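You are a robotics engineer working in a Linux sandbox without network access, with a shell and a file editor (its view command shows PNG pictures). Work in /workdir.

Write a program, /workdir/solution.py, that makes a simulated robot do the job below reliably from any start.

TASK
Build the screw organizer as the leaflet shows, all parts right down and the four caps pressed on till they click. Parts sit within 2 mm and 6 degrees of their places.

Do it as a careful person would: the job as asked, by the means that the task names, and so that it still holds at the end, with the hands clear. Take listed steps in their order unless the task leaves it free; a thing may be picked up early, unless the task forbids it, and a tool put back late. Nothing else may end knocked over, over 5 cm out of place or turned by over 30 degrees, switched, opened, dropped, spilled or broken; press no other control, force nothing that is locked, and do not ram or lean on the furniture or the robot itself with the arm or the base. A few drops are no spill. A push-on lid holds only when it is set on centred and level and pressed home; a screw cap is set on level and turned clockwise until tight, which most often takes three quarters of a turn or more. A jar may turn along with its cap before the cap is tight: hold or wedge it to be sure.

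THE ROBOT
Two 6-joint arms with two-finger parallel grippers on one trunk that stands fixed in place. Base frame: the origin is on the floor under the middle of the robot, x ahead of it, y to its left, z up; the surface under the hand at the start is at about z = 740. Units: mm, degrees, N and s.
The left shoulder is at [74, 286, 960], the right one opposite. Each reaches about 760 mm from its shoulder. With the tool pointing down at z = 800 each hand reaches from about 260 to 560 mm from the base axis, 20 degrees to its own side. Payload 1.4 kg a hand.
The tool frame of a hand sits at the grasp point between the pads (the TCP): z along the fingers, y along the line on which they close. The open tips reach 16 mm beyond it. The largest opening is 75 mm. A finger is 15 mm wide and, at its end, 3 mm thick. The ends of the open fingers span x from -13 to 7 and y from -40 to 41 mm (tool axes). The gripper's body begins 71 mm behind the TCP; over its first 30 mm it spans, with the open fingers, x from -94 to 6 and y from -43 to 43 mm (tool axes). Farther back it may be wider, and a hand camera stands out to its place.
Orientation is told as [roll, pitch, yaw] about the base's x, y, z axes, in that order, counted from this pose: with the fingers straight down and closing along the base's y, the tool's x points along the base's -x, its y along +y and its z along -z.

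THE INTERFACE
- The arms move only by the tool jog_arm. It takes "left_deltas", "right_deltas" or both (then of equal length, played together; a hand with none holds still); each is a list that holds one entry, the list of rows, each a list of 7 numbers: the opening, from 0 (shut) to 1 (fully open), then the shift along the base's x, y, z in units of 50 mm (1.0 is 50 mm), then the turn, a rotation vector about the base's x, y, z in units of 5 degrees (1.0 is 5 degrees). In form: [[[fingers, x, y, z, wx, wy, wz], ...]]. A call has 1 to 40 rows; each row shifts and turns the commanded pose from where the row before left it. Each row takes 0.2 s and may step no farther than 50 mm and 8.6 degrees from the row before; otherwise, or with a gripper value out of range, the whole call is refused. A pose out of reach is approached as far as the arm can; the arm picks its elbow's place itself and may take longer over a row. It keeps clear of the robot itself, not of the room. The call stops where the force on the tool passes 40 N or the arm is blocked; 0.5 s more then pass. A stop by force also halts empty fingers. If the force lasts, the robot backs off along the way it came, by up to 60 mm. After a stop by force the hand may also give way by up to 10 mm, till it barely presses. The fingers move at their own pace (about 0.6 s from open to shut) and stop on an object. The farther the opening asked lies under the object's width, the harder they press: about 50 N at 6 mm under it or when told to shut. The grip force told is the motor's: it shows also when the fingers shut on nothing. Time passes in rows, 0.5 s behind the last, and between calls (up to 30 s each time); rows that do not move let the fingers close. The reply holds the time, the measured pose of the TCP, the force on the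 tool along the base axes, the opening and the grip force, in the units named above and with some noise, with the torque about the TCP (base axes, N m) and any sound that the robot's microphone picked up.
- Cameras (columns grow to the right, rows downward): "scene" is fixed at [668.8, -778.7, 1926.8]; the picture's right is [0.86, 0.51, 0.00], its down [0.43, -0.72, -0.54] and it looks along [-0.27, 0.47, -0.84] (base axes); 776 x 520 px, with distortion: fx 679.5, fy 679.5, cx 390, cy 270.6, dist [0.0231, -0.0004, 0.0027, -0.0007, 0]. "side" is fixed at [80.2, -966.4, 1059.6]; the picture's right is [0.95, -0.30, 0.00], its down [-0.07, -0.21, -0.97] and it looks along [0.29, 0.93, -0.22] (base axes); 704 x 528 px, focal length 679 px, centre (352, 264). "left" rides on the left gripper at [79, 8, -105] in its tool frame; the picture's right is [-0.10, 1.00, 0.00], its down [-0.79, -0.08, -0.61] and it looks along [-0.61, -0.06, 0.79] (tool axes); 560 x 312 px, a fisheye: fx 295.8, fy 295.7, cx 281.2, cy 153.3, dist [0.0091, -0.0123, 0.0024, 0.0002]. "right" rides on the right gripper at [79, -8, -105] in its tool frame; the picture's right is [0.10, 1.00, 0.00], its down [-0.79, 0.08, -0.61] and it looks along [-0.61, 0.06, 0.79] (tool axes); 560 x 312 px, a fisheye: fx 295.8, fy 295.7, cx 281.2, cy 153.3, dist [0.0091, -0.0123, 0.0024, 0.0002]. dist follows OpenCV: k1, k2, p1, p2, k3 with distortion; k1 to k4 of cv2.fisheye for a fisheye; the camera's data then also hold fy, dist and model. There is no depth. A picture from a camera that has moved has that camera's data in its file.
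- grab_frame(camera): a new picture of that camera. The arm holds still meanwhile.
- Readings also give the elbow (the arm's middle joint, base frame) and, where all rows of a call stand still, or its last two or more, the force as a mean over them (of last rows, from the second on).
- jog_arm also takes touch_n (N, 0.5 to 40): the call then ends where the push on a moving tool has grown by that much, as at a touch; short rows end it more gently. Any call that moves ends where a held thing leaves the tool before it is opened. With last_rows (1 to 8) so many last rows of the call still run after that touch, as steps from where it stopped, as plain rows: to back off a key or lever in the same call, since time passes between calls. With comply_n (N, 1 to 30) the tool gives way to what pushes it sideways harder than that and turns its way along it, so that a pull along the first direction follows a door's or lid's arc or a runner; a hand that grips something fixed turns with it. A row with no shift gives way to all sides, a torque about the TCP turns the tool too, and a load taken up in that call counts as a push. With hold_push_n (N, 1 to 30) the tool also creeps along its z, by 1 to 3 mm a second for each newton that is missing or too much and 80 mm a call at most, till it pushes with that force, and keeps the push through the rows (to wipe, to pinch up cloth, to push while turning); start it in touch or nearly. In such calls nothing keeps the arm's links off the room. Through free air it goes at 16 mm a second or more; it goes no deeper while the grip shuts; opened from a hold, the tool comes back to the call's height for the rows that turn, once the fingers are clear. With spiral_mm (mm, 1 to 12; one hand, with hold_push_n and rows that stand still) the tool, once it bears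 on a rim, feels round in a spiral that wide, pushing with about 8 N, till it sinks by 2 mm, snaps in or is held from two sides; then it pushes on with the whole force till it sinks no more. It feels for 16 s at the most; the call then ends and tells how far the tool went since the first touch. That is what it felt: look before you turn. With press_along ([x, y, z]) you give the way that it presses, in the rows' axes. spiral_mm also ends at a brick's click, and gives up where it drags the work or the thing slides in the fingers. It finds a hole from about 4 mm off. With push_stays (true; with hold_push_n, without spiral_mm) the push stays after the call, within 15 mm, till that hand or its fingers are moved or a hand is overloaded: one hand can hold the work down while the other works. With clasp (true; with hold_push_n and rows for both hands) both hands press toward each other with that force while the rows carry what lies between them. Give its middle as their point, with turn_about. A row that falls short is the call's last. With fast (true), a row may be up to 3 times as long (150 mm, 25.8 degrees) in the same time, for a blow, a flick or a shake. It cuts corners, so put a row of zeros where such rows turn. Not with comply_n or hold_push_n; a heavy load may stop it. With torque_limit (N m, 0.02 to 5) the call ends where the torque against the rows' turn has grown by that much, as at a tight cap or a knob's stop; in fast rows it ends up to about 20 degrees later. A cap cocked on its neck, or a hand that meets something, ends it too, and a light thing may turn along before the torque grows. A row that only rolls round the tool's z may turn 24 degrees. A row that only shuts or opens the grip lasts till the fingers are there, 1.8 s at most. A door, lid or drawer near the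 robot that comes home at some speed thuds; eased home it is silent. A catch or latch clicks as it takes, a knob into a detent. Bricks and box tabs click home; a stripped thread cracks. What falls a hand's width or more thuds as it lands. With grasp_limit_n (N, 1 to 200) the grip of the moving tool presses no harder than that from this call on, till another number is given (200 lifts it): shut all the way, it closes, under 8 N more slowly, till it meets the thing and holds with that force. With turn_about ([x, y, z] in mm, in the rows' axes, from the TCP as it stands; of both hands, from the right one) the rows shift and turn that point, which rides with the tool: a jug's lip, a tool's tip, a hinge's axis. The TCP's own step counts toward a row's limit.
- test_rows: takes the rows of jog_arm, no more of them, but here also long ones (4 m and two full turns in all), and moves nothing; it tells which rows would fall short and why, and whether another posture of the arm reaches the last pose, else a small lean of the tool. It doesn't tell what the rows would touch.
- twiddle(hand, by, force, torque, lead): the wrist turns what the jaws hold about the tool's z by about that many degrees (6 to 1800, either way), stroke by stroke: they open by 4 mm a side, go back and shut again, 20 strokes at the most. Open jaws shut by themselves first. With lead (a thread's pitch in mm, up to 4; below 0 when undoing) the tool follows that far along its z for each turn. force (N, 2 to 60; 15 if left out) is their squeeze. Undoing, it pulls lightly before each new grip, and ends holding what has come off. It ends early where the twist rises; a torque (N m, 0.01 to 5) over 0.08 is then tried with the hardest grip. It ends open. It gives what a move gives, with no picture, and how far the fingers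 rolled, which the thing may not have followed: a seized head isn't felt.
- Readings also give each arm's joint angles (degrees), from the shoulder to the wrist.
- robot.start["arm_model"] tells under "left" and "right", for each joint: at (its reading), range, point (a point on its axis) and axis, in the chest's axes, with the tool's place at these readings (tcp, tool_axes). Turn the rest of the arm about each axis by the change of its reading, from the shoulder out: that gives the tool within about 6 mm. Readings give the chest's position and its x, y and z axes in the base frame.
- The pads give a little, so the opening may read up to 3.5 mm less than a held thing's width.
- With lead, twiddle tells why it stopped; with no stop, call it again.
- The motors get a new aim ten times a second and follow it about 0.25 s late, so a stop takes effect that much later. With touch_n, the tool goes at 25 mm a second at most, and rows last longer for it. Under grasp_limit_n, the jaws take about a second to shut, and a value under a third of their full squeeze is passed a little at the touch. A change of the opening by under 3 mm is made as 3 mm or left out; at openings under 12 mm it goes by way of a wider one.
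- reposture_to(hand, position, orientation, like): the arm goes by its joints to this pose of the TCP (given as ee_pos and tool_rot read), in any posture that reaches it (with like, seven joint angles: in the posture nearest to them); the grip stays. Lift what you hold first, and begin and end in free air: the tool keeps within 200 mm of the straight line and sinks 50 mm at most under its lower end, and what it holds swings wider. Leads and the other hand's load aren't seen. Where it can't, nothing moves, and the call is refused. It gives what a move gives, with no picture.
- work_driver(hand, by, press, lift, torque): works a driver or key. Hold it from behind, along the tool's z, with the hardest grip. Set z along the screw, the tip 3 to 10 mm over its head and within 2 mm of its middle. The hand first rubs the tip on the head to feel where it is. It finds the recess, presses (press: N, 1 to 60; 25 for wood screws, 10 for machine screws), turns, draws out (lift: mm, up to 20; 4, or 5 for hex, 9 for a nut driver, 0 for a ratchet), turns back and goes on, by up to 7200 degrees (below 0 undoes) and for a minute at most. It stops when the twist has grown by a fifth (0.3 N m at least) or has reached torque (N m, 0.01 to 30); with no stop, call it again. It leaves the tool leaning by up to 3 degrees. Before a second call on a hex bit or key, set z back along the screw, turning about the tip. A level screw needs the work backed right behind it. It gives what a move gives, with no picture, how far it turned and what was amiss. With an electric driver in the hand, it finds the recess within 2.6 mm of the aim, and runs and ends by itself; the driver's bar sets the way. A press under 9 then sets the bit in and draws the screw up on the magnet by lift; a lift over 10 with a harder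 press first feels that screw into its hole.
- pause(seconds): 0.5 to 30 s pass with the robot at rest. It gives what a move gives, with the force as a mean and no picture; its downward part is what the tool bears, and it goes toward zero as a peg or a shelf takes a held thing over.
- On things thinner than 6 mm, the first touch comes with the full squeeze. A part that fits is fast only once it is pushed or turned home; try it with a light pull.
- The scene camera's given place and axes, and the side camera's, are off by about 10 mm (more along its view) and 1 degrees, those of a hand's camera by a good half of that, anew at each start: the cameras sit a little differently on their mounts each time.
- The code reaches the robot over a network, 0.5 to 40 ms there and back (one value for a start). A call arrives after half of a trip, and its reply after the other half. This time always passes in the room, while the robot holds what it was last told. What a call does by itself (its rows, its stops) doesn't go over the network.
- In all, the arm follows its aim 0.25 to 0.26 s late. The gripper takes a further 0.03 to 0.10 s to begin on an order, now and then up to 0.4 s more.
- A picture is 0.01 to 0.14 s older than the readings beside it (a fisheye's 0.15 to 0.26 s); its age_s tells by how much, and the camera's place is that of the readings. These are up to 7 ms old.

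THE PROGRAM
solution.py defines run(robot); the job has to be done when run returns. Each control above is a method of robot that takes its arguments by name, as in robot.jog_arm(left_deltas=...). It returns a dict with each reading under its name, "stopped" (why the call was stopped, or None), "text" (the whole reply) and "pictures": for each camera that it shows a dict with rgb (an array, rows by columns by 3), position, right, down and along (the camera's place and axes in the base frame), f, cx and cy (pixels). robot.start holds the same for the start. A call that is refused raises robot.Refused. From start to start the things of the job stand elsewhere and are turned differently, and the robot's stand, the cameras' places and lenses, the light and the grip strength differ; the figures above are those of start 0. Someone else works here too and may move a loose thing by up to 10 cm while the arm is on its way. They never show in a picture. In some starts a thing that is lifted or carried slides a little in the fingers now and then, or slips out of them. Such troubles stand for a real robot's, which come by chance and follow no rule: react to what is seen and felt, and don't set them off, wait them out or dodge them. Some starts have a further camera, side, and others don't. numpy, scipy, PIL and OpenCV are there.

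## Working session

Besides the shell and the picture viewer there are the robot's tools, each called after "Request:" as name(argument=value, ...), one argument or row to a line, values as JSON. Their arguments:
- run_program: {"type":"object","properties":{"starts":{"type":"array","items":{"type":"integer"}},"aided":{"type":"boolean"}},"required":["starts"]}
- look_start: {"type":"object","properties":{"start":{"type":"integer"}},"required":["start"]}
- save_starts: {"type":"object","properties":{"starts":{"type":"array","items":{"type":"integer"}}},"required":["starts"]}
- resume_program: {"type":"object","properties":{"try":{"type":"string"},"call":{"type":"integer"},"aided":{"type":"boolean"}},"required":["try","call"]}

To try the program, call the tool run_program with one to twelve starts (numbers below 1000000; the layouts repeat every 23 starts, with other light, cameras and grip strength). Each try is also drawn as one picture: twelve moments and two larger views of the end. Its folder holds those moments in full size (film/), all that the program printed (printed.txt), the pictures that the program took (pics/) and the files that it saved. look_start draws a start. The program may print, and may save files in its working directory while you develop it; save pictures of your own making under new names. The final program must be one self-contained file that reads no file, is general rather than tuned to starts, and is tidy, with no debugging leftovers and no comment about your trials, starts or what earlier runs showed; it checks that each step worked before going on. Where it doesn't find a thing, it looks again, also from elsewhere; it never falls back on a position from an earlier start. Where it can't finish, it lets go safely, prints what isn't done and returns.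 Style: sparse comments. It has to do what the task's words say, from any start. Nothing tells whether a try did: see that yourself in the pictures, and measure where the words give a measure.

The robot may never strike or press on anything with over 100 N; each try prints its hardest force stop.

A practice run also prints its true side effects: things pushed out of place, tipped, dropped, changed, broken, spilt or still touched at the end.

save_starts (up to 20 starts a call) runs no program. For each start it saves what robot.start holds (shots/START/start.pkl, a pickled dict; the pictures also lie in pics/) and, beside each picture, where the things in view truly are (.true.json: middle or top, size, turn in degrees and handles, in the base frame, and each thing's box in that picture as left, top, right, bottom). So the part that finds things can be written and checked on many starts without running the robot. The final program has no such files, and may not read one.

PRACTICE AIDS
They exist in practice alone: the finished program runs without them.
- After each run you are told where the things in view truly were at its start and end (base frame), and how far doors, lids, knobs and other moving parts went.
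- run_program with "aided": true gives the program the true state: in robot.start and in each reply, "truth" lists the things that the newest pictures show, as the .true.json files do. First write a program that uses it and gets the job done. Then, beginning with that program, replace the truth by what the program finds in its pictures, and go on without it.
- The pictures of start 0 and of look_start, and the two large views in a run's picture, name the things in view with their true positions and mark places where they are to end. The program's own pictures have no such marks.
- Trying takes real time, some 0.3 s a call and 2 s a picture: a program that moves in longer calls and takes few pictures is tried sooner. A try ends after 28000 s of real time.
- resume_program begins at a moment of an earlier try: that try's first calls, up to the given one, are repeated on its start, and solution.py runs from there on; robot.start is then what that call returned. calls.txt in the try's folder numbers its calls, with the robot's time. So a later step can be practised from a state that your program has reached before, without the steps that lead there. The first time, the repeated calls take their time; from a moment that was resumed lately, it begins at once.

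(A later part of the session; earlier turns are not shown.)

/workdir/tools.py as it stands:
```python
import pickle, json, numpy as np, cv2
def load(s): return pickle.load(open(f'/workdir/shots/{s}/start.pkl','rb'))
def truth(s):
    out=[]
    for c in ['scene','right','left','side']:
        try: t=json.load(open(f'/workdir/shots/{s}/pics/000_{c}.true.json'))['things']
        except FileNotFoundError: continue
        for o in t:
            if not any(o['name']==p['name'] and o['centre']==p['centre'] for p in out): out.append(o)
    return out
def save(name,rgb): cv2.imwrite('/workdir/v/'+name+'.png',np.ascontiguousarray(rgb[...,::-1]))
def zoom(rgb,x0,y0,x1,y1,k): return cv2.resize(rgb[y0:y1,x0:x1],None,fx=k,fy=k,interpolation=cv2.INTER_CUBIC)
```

View /workdir/v/a.png

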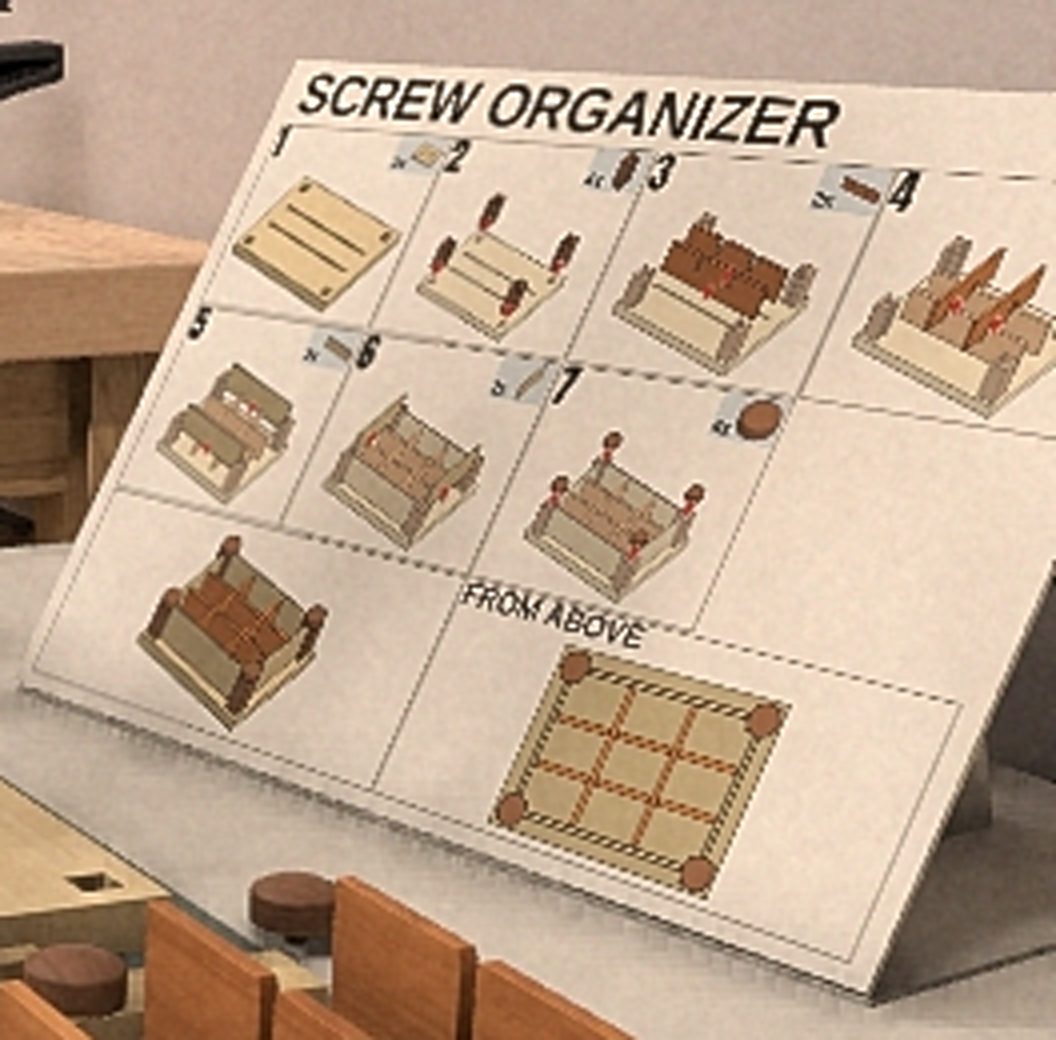

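View /workdir/v/b.png

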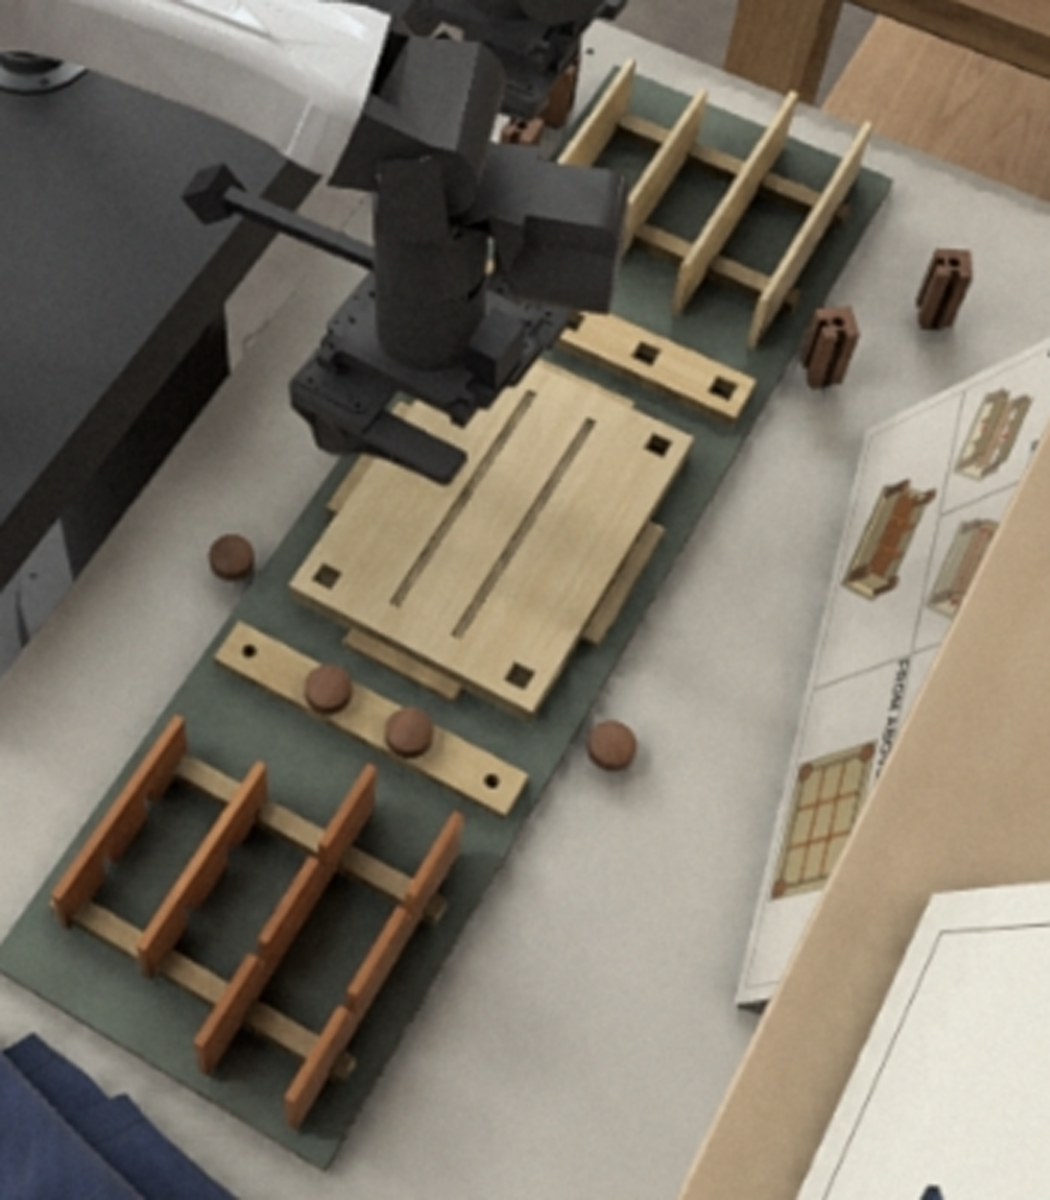

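View /workdir/v/c.png

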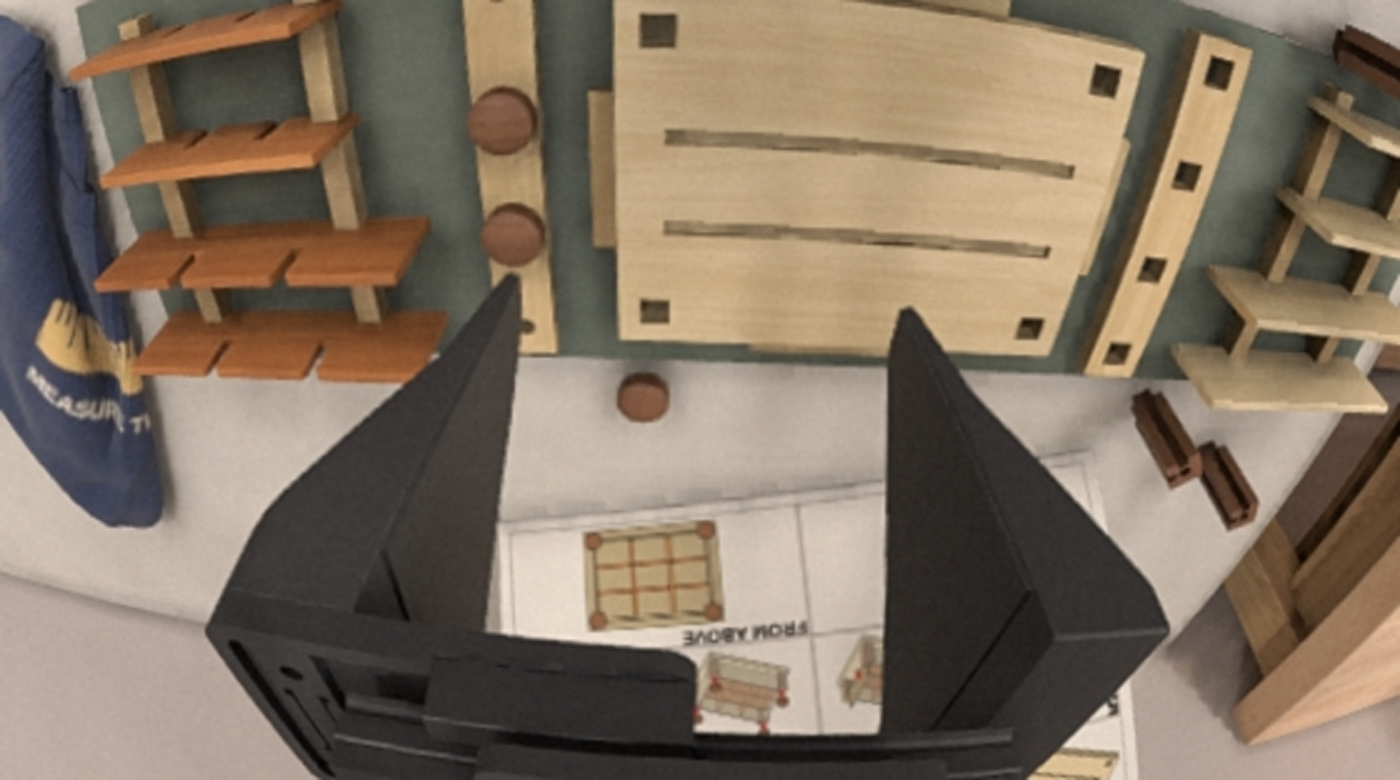

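View /workdir/v/d.png

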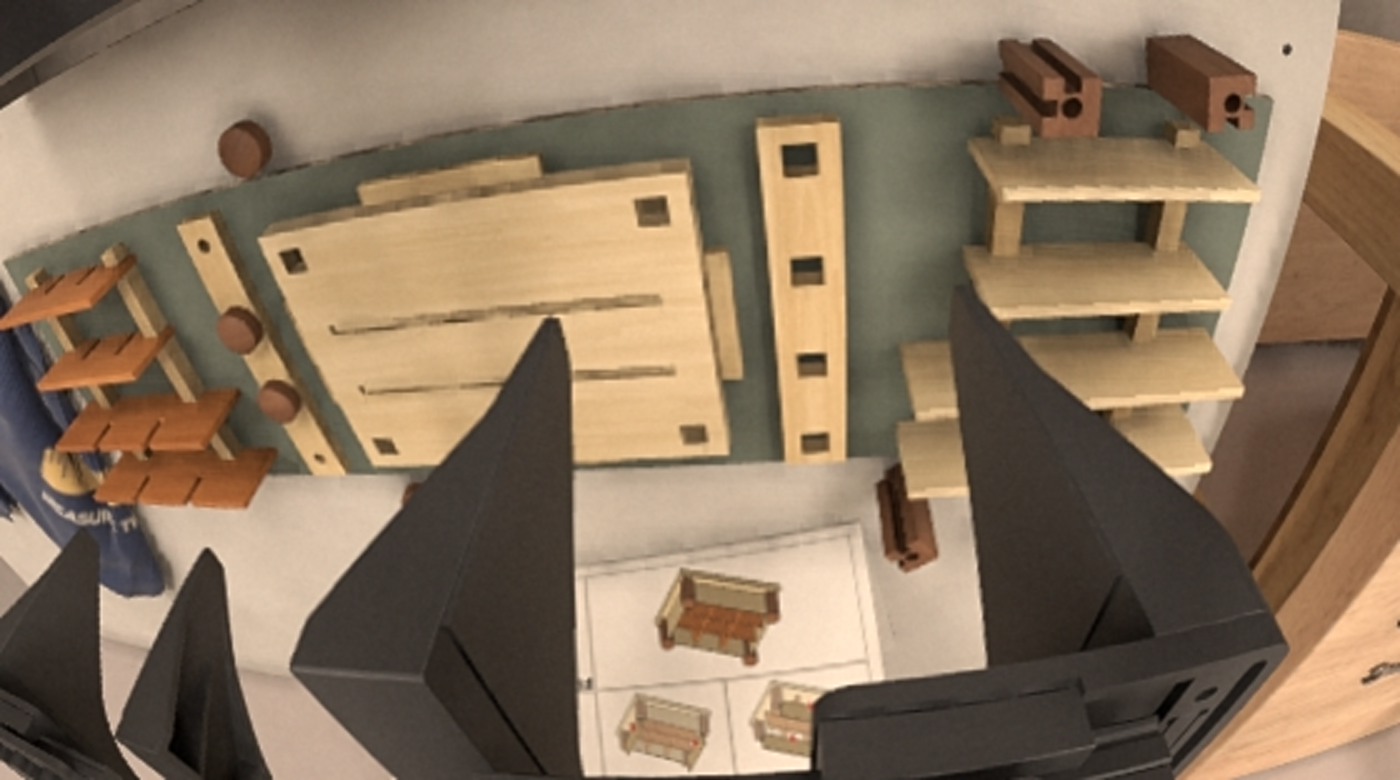

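View /workdir/v/e.png

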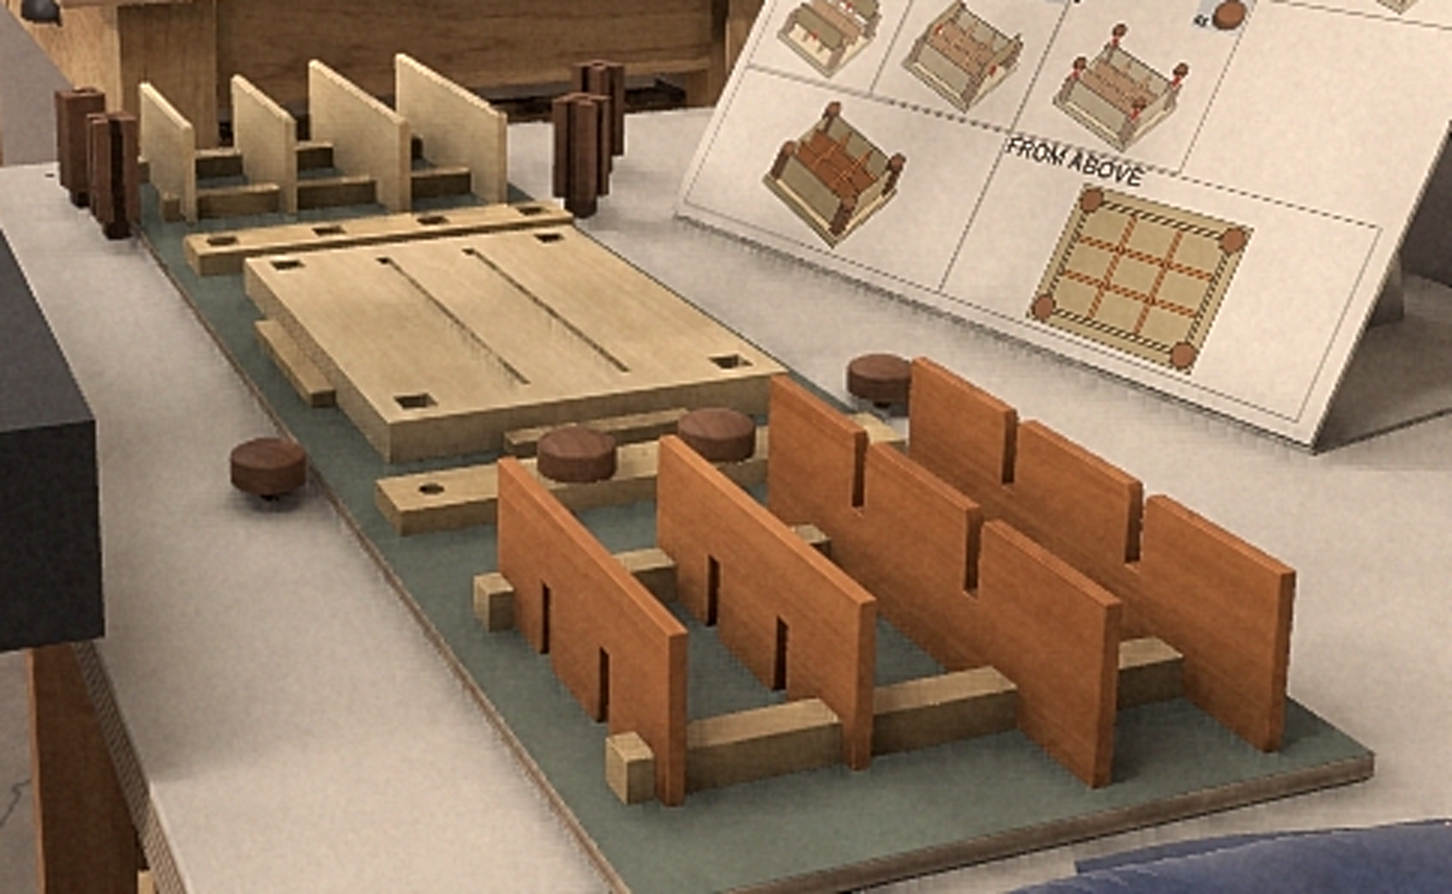

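```bash
cd /workdir; python3 -c "
from tools import *
for g in range(4):
    ims=[load(s)['pictures']['scene']['rgb'] for s in range(g*6,g*6+6)]
    ims=[cv2.resize(i,(776,520)) for i in ims]
    for k,i in enumerate(ims): cv2.putText(i,str(g*6+k),(10,30),0,1,(255,255,0),2)
    save(f'm{g}',np.vstack([np.hstack(ims[0:2]),np.hstack(ims[2:4]),np.hstack(ims[4:6])]))
for s in range(24):
    print('---',s)
    t=truth(s)
    for n in ['corner post','post cap','long wall','short wall','long divider','cross divider']:
        print('  ',n,[(tuple(int(v) for v in o['centre']),int(o['yaw']),o['tilt']) for o in t if o['name']==n], set(tuple(o['size']) for o in t if o['name']==n))
    print([o for o in t if o['name'] not in ['corner post','post cap','long wall','short wall','long divider','cross divider']])
"
```

```text
--- 0
   corner post [((269, 151, 775), -178, 0), ((264, 224, 775), 8, 0), ((533, 102, 775), -143, 0), ((581, 189, 775), -156, 0)] {(24.0, 24.0, 70.0)}
   post cap [((260, -233, 751), -48, 0), ((366, -288, 762), -90, 0), ((424, -288, 762), -90, 0), ((534, -227, 751), 121, 0)] {(30.0, 30.0, 22.0)}
   long wall [((482, 190, 778), -90, 0), ((424, 190, 778), -90, 0)] {(187.0, 6.0, 57.0)}
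   short wall [((366, 190, 778), -90, 0), ((308, 190, 778), -90, 0)] {(127.0, 6.0, 57.0)}
   long divider [((424, -430, 777), -90, 0), ((482, -430, 777), -90, 0)] {(191.0, 6.0, 56.0)}
   cross divider [((308, -430, 775), -90, 0), ((366, -430, 775), -90, 0)] {(131.0, 6.0, 52.0)}
[]
--- 1
   corner post [((335, 280, 775), -55, 0), ((318, 218, 775), -136, 0), ((674, 363, 775), -144, 0), ((633, 208, 775), 93, 0)] {(24.0, 24.0, 70.0)}
   post cap [((330, -171, 751), 134, 180), ((467, -167, 760), -118, 34), ((524, -138, 762), -90, 0), ((636, -101, 751), 52, 0)] {(30.0, 30.0, 22.0)}
   long wall [((582, 340, 778), -90, 0), ((524, 340, 778), -90, 0)] {(187.0, 6.0, 57.0)}
   short wall [((466, 340, 778), -90, 0), ((408, 340, 778), -90, 0)] {(127.0, 6.0, 57.0)}
   long divider [((524, -280, 777), -90, 0), ((582, -280, 777), -90, 0)] {(191.0, 6.0, 56.0)}
   cross divider [((408, -280, 775), -90, 0), ((466, -280, 775), -90, 0)] {(131.0, 6.0, 52.0)}
[]
--- 2
   corner post [((312, 330, 775), -35, 0), ((281, 403, 752), 86, 90), ((584, 404, 775), -62, 0), ((580, 222, 775), 31, 0)] {(24.0, 24.0, 70.0)}
   post cap [((302, -153, 751), 97, 0), ((386, -171, 760), -178, 0), ((474, -138, 762), -90, 0), ((581, -110, 751), -32, 0)] {(30.0, 30.0, 22.0)}
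   long wall [((532, 340, 778), -90, 0), ((474, 340, 778), -90, 0)] {(187.0, 6.0, 57.0)}
   short wall [((416, 340, 778), -90, 0), ((358, 340, 778), -90, 0)] {(127.0, 6.0, 57.0)}
   long divider [((474, -280, 777), -90, 0), ((532, -280, 777), -90, 0)] {(191.0, 6.0, 56.0)}
   cross divider [((358, -280, 775), -90, 0), ((416, -280, 775), -90, 0)] {(131.0, 6.0, 52.0)}
[]
--- 3
   corner post [((305, 175, 775), -76, 0), ((280, -198, 752), 92, 90), ((474, 98, 785), -90, 0), ((623, 225, 775), 164, 0)] {(24.0, 24.0, 70.0)}
   post cap [((273, -271, 751), -148, 0), ((408, -215, 760), 67, 24), ((474, -238, 762), -90, 0), ((532, -238, 762), -90, 0)] {(30.0, 30.0, 22.0)}
   long wall [((532, 240, 778), -90, 0), ((474, 240, 778), -90, 0)] {(187.0, 6.0, 57.0)}
   short wall [((416, 240, 778), -90, 0), ((358, 240, 778), -90, 0)] {(127.0, 6.0, 57.0)}
   long divider [((474, -380, 777), -90, 0), ((532, -380, 777), -90, 0)] {(191.0, 6.0, 56.0)}
   cross divider [((358, -380, 775), -90, 0), ((416, -380, 775), -90, 0)] {(131.0, 6.0, 52.0)}
[]
--- 4
   corner post [((338, 320, 775), -65, 0), ((352, 206, 775), -60, 0), ((670, 218, 752), 93, 90), ((647, 275, 775), 43, 0)] {(24.0, 24.0, 70.0)}
   post cap [((363, -202, 751), 139, 0), ((470, -182, 760), -104, 0), ((524, -138, 762), -90, 0), ((633, -106, 751), -135, 0)] {(30.0, 30.0, 22.0)}
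   long wall [((582, 340, 778), -90, 0), ((524, 340, 778), -90, 0)] {(187.0, 6.0, 57.0)}
   short wall [((466, 340, 778), -90, 0), ((408, 340, 778), -90, 0)] {(127.0, 6.0, 57.0)}
   long divider [((524, -280, 777), -90, 0), ((582, -280, 777), -90, 0)] {(191.0, 6.0, 56.0)}
   cross divider [((408, -280, 775), -90, 0), ((466, -280, 775), -90, 0)] {(131.0, 6.0, 52.0)}
[]
--- 5
   corner post [((337, 115, 775), 93, 0), ((355, 287, 775), -4, 0), ((642, 265, 775), -31, 0), ((651, 367, 775), 137, 0)] {(24.0, 24.0, 70.0)}
   post cap [((392, -172, 760), -55, 34), ((466, -138, 762), -90, 0), ((524, -138, 762), -90, 0), ((650, -103, 751), 179, 0)] {(30.0, 30.0, 22.0)}
   long wall [((582, 340, 778), -90, 0), ((524, 340, 778), -90, 0)] {(187.0, 6.0, 57.0)}
   short wall [((466, 340, 778), -90, 0), ((408, 340, 778), -90, 0)] {(127.0, 6.0, 57.0)}
   long divider [((524, -280, 777), -90, 0), ((582, -280, 777), -90, 0)] {(191.0, 6.0, 56.0)}
   cross divider [((408, -280, 775), -90, 0), ((466, -280, 775), -90, 0)] {(131.0, 6.0, 52.0)}
[]
--- 6
   corner post [((277, 296, 752), -170, 90), ((280, 126, 775), 78, 0), ((609, 220, 752), 64, 90), ((603, 158, 752), 92, 90)] {(24.0, 24.0, 70.0)}
   post cap [((306, -305, 751), 33, 0), ((415, -263, 760), 1, 34), ((485, -215, 760), -173, 25), ((532, -238, 762), -90, 0)] {(30.0, 30.0, 22.0)}
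   long wall [((532, 240, 778), -90, 0), ((474, 240, 778), -90, 0)] {(187.0, 6.0, 57.0)}
   short wall [((416, 240, 778), -90, 0), ((358, 240, 778), -90, 0)] {(127.0, 6.0, 57.0)}
   long divider [((474, -380, 777), -90, 0), ((532, -380, 777), -90, 0)] {(191.0, 6.0, 56.0)}
   cross divider [((358, -380, 775), -90, 0), ((416, -380, 775), -90, 0)] {(131.0, 6.0, 52.0)}
[]
--- 7
   corner post [((411, -270, 775), -50, 0), ((376, -317, 775), -169, 0), ((718, 123, 775), 177, 0), ((678, 43, 775), 84, 0)] {(24.0, 24.0, 70.0)}
   post cap [((458, -388, 762), -90, 0), ((516, -388, 762), -90, 0), ((574, -388, 762), -90, 0), ((670, -321, 751), 174, 34)] {(30.0, 30.0, 22.0)}
   long wall [((632, 90, 778), -90, 0), ((574, 90, 778), -90, 0)] {(187.0, 6.0, 57.0)}
   short wall [((516, 90, 778), -90, 0), ((458, 90, 778), -90, 0)] {(127.0, 6.0, 57.0)}
   long divider [((574, -530, 777), -90, 0), ((632, -530, 777), -90, 0)] {(191.0, 6.0, 56.0)}
   cross divider [((458, -530, 775), -90, 0), ((516, -530, 775), -90, 0)] {(131.0, 6.0, 52.0)}
[]
--- 8
   corner post [((319, 368, 775), 158, 0), ((316, 238, 775), -156, 0), ((474, 198, 785), -90, 0), ((574, 316, 775), -169, 0)] {(24.0, 24.0, 70.0)}
   post cap [((346, -185, 760), -90, 0), ((416, -138, 762), -90, 0), ((474, -138, 762), -90, 0), ((532, -138, 762), -90, 0)] {(30.0, 30.0, 22.0)}
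   long wall [((532, 340, 778), -90, 0), ((474, 340, 778), -90, 0)] {(187.0, 6.0, 57.0)}
   short wall [((416, 340, 778), -90, 0), ((358, 340, 778), -90, 0)] {(127.0, 6.0, 57.0)}
   long divider [((474, -280, 777), -90, 0), ((532, -280, 777), -90, 0)] {(191.0, 6.0, 56.0)}
   cross divider [((358, -280, 775), -90, 0), ((416, -280, 775), -90, 0)] {(131.0, 6.0, 52.0)}
[]
--- 9
   corner post [((251, 198, 775), -111, 0), ((234, 365, 775), 8, 0), ((534, 234, 775), 155, 0), ((540, 295, 775), 12, 0)] {(24.0, 24.0, 70.0)}
   post cap [((264, -231, 751), -41, 0), ((366, -138, 762), -90, 0), ((424, -138, 762), -90, 0), ((543, -141, 751), 42, 0)] {(30.0, 30.0, 22.0)}
   long wall [((482, 340, 778), -90, 0), ((424, 340, 778), -90, 0)] {(187.0, 6.0, 57.0)}
   short wall [((366, 340, 778), -90, 0), ((308, 340, 778), -90, 0)] {(127.0, 6.0, 57.0)}
   long divider [((424, -280, 777), -90, 0), ((482, -280, 777), -90, 0)] {(191.0, 6.0, 56.0)}
   cross divider [((308, -280, 775), -90, 0), ((366, -280, 775), -90, 0)] {(131.0, 6.0, 52.0)}
[]
--- 10
   corner post [((401, -246, 775), -129, 0), ((398, 144, 775), 155, 0), ((669, 42, 775), -163, 0), ((716, 18, 775), -154, 0)] {(24.0, 24.0, 70.0)}
   post cap [((409, -436, 751), 87, 34), ((516, -388, 762), -90, 0), ((574, -388, 762), -90, 0), ((678, -367, 751), 172, 34)] {(30.0, 30.0, 22.0)}
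   long wall [((632, 90, 778), -90, 0), ((574, 90, 778), -90, 0)] {(187.0, 6.0, 57.0)}
   short wall [((516, 90, 778), -90, 0), ((458, 90, 778), -90, 0)] {(127.0, 6.0, 57.0)}
   long divider [((574, -530, 777), -90, 0), ((632, -530, 777), -90, 0)] {(191.0, 6.0, 56.0)}
   cross divider [((458, -530, 775), -90, 0), ((516, -530, 775), -90, 0)] {(131.0, 6.0, 52.0)}
[]
--- 11
   corner post [((296, 269, 775), 99, 0), ((274, 160, 775), 174, 0), ((611, 298, 775), -50, 0), ((573, 347, 775), 159, 0)] {(24.0, 24.0, 70.0)}
   post cap [((306, -180, 751), 91, 0), ((416, -188, 762), -90, 0), ((474, -188, 762), -90, 0), ((580, -102, 751), 137, 34)] {(30.0, 30.0, 22.0)}
   long wall [((532, 290, 778), -90, 0), ((474, 290, 778), -90, 0)] {(187.0, 6.0, 57.0)}
   short wall [((416, 290, 778), -90, 0), ((358, 290, 778), -90, 0)] {(127.0, 6.0, 57.0)}
   long divider [((474, -330, 777), -90, 0), ((532, -330, 777), -90, 0)] {(191.0, 6.0, 56.0)}
   cross divider [((358, -330, 775), -90, 0), ((416, -330, 775), -90, 0)] {(131.0, 6.0, 52.0)}
[]
--- 12
   corner post [((321, 373, 775), -78, 0), ((328, 160, 752), 15, 90), ((634, 213, 775), 131, 0), ((638, 266, 775), -71, 0)] {(24.0, 24.0, 70.0)}
   post cap [((357, -73, 751), 39, 0), ((466, -138, 762), -90, 0), ((524, -138, 762), -90, 0), ((642, -63, 751), 147, 0)] {(30.0, 30.0, 22.0)}
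   long wall [((582, 340, 778), -90, 0), ((524, 340, 778), -90, 0)] {(187.0, 6.0, 57.0)}
   short wall [((466, 340, 778), -90, 0), ((408, 340, 778), -90, 0)] {(127.0, 6.0, 57.0)}
   long divider [((524, -280, 777), -90, 0), ((582, -280, 777), -90, 0)] {(191.0, 6.0, 56.0)}
   cross divider [((408, -280, 775), -90, 0), ((466, -280, 775), -90, 0)] {(131.0, 6.0, 52.0)}
[]
--- 13
   corner post [((403, 386, 784), 55, 0), ((428, 182, 784), 100, 0), ((612, 274, 775), -4, 0), ((588, 193, 775), -176, 0)] {(24.0, 24.0, 70.0)}
   post cap [((320, -181, 751), -172, 34), ((416, -188, 762), -90, 0), ((474, -188, 762), -90, 0), ((619, -167, 751), 169, 180)] {(30.0, 30.0, 22.0)}
   long wall [((532, 290, 778), -90, 0), ((474, 290, 778), -90, 0)] {(187.0, 6.0, 57.0)}
   short wall [((416, 290, 778), -90, 0), ((358, 290, 778), -90, 0)] {(127.0, 6.0, 57.0)}
   long divider [((474, -330, 777), -90, 0), ((532, -330, 777), -90, 0)] {(191.0, 6.0, 56.0)}
   cross divider [((358, -330, 775), -90, 0), ((416, -330, 775), -90, 0)] {(131.0, 6.0, 52.0)}
[]
--- 14
   corner post [((247, 411, 775), 112, 0), ((231, 304, 775), -176, 0), ((531, 244, 775), 52, 0), ((544, 314, 775), 49, 0)] {(24.0, 24.0, 70.0)}
   post cap [((227, -178, 751), -72, 0), ((366, -138, 762), -90, 0), ((424, -138, 762), -90, 0), ((482, -138, 762), -90, 0)] {(30.0, 30.0, 22.0)}
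   long wall [((482, 340, 778), -90, 0), ((424, 340, 778), -90, 0)] {(187.0, 6.0, 57.0)}
   short wall [((366, 340, 778), -90, 0), ((308, 340, 778), -90, 0)] {(127.0, 6.0, 57.0)}
   long divider [((424, -280, 777), -90, 0), ((482, -280, 777), -90, 0)] {(191.0, 6.0, 56.0)}
   cross divider [((308, -280, 775), -90, 0), ((366, -280, 775), -90, 0)] {(131.0, 6.0, 52.0)}
[]
--- 15
   corner post [((632, -25, 756), 28, 90), ((324, 147, 775), -41, 0), ((655, 332, 775), -31, 0), ((630, 246, 775), -125, 0)] {(24.0, 24.0, 70.0)}
   post cap [((353, -184, 751), -121, 0), ((466, -138, 762), -90, 0), ((524, -138, 762), -90, 0), ((652, -78, 755), 168, 142)] {(30.0, 30.0, 22.0)}
   long wall [((582, 340, 778), -90, 0), ((524, 340, 778), -90, 0)] {(187.0, 6.0, 57.0)}
   short wall [((466, 340, 778), -90, 0), ((408, 340, 778), -90, 0)] {(127.0, 6.0, 57.0)}
   long divider [((524, -280, 777), -90, 0), ((582, -280, 777), -90, 0)] {(191.0, 6.0, 56.0)}
   cross divider [((408, -280, 775), -90, 0), ((466, -280, 775), -90, 0)] {(131.0, 6.0, 52.0)}
[]
--- 16
   corner post [((358, 248, 775), 92, 0), ((416, 439, 784), 126, 0), ((524, 198, 785), -90, 0), ((654, 297, 752), 170, 90)] {(24.0, 24.0, 70.0)}
   post cap [((335, -195, 751), -145, 0), ((466, -138, 762), -90, 0), ((524, -138, 762), -90, 0), ((582, -138, 762), -90, 0)] {(30.0, 30.0, 22.0)}
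   long wall [((582, 340, 778), -90, 0), ((524, 340, 778), -90, 0)] {(187.0, 6.0, 57.0)}
   short wall [((466, 340, 778), -90, 0), ((408, 340, 778), -90, 0)] {(127.0, 6.0, 57.0)}
   long divider [((524, -280, 777), -90, 0), ((582, -280, 777), -90, 0)] {(191.0, 6.0, 56.0)}
   cross divider [((408, -280, 775), -90, 0), ((466, -280, 775), -90, 0)] {(131.0, 6.0, 52.0)}
[]
--- 17
   corner post [((339, 204, 761), -114, 90), ((207, 302, 752), -93, 90), ((572, 263, 775), -77, 0), ((519, 177, 775), 162, 0)] {(24.0, 24.0, 70.0)}
   post cap [((224, -259, 751), 149, 180), ((366, -188, 762), -90, 0), ((424, -188, 762), -90, 0), ((531, -165, 751), 152, 0)] {(30.0, 30.0, 22.0)}
   long wall [((482, 290, 778), -90, 0), ((424, 290, 778), -90, 0)] {(187.0, 6.0, 57.0)}
   short wall [((366, 290, 778), -90, 0), ((308, 291, 778), -90, 0)] {(127.0, 6.0, 57.0)}
   long divider [((424, -330, 777), -90, 0), ((482, -330, 777), -90, 0)] {(191.0, 6.0, 56.0)}
   cross divider [((308, -330, 775), -90, 0), ((366, -330, 775), -90, 0)] {(131.0, 6.0, 52.0)}
[]
--- 18
   corner post [((343, 291, 775), -5, 0), ((645, -37, 775), -71, 0), ((650, 401, 775), 36, 0), ((642, 198, 775), -143, 0)] {(24.0, 24.0, 70.0)}
   post cap [((319, -205, 751), 53, 0), ((466, -138, 762), -90, 0), ((524, -138, 762), -90, 0), ((582, -138, 762), -90, 0)] {(30.0, 30.0, 22.0)}
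   long wall [((582, 340, 778), -90, 0), ((524, 340, 778), -90, 0)] {(187.0, 6.0, 57.0)}
   short wall [((466, 340, 778), -90, 0), ((408, 340, 778), -90, 0)] {(127.0, 6.0, 57.0)}
   long divider [((524, -280, 777), -90, 0), ((582, -280, 777), -90, 0)] {(191.0, 6.0, 56.0)}
   cross divider [((408, -280, 775), -90, 0), ((466, -280, 775), -90, 0)] {(131.0, 6.0, 52.0)}
[]
--- 19
   corner post [((334, 271, 775), -87, 0), ((431, 438, 784), 140, 0), ((656, 324, 752), -93, 90), ((630, 212, 775), 37, 0)] {(24.0, 24.0, 70.0)}
   post cap [((351, -141, 751), -46, 180), ((466, -138, 762), -90, 0), ((524, -138, 762), -90, 0), ((627, -137, 751), 75, 0)] {(30.0, 30.0, 22.0)}
   long wall [((582, 340, 778), -90, 0), ((524, 340, 778), -90, 0)] {(187.0, 6.0, 57.0)}
   short wall [((466, 340, 778), -90, 0), ((408, 340, 778), -90, 0)] {(127.0, 6.0, 57.0)}
   long divider [((524, -280, 777), -90, 0), ((582, -280, 777), -90, 0)] {(191.0, 6.0, 56.0)}
   cross divider [((408, -280, 775), -90, 0), ((466, -280, 775), -90, 0)] {(131.0, 6.0, 52.0)}
[]
--- 20
   corner post [((370, -391, 775), -85, 0), ((383, -265, 775), -46, 0), ((574, -52, 785), -90, 0), ((687, -8, 775), 126, 0)] {(24.0, 24.0, 70.0)}
   post cap [((392, -340, 751), -68, 0), ((487, -419, 760), -94, 34), ((574, -388, 762), -90, 0), ((682, -302, 751), 27, 34)] {(30.0, 30.0, 22.0)}
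   long wall [((632, 90, 778), -90, 0), ((574, 90, 778), -90, 0)] {(187.0, 6.0, 57.0)}
   short wall [((516, 90, 778), -90, 0), ((458, 90, 778), -90, 0)] {(127.0, 6.0, 57.0)}
   long divider [((574, -530, 777), -90, 0), ((632, -530, 777), -90, 0)] {(191.0, 6.0, 56.0)}
   cross divider [((458, -530, 775), -90, 0), ((516, -530, 775), -90, 0)] {(131.0, 6.0, 52.0)}
[]
--- 21
   corner post [((391, 282, 784), 72, 0), ((286, -267, 775), 118, 0), ((616, 125, 775), -158, 0), ((611, 200, 775), 147, 0)] {(24.0, 24.0, 70.0)}
   post cap [((321, -214, 751), -124, 34), ((392, -327, 760), 154, 0), ((474, -288, 762), -90, 0), ((566, -247, 751), -1, 7)] {(30.0, 30.0, 22.0)}
   long wall [((532, 190, 778), -90, 0), ((474, 190, 778), -90, 0)] {(187.0, 6.0, 57.0)}
   short wall [((416, 190, 778), -90, 0), ((358, 190, 778), -90, 0)] {(127.0, 6.0, 57.0)}
   long divider [((474, -430, 777), -90, 0), ((532, -430, 777), -90, 0)] {(191.0, 6.0, 56.0)}
   cross divider [((358, -430, 775), -90, 0), ((416, -430, 775), -90, 0)] {(131.0, 6.0, 52.0)}
[]
--- 22
   corner post [((514, 93, 784), 21, 0), ((391, -222, 775), 49, 0), ((691, 183, 775), 69, 0), ((699, 54, 752), 72, 90)] {(24.0, 24.0, 70.0)}
   post cap [((420, -271, 751), 125, 34), ((516, -288, 762), -90, 0), ((574, -288, 762), -90, 0), ((632, -288, 762), -90, 0)] {(30.0, 30.0, 22.0)}
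   long wall [((632, 190, 778), -90, 0), ((574, 190, 778), -90, 0)] {(187.0, 6.0, 57.0)}
   short wall [((516, 190, 778), -90, 0), ((458, 190, 778), -90, 0)] {(127.0, 6.0, 57.0)}
   long divider [((574, -430, 777), -90, 0), ((632, -430, 777), -90, 0)] {(191.0, 6.0, 56.0)}
   cross divider [((458, -430, 775), -90, 0), ((516, -430, 775), -90, 0)] {(131.0, 6.0, 52.0)}
[]
--- 23
   corner post [((269, 151, 775), -178, 0), ((264, 224, 775), 8, 0), ((533, 102, 775), -143, 0), ((581, 189, 775), -156, 0)] {(24.0, 24.0, 70.0)}
   post cap [((260, -233, 751), -48, 0), ((366, -288, 762), -90, 0), ((424, -288, 762), -90, 0), ((534, -227, 751), 121, 0)] {(30.0, 30.0, 22.0)}
   long wall [((482, 190, 778), -90, 0), ((424, 190, 778), -90, 0)] {(187.0, 6.0, 57.0)}
   short wall [((366, 190, 778), -90, 0), ((308, 190, 778), -90, 0)] {(127.0, 6.0, 57.0)}
   long divider [((424, -430, 777), -90, 0), ((482, -430, 777), -90, 0)] {(191.0, 6.0, 56.0)}
   cross divider [((308, -430, 775), -90, 0), ((366, -430, 775), -90, 0)] {(131.0, 6.0, 52.0)}
[]
```

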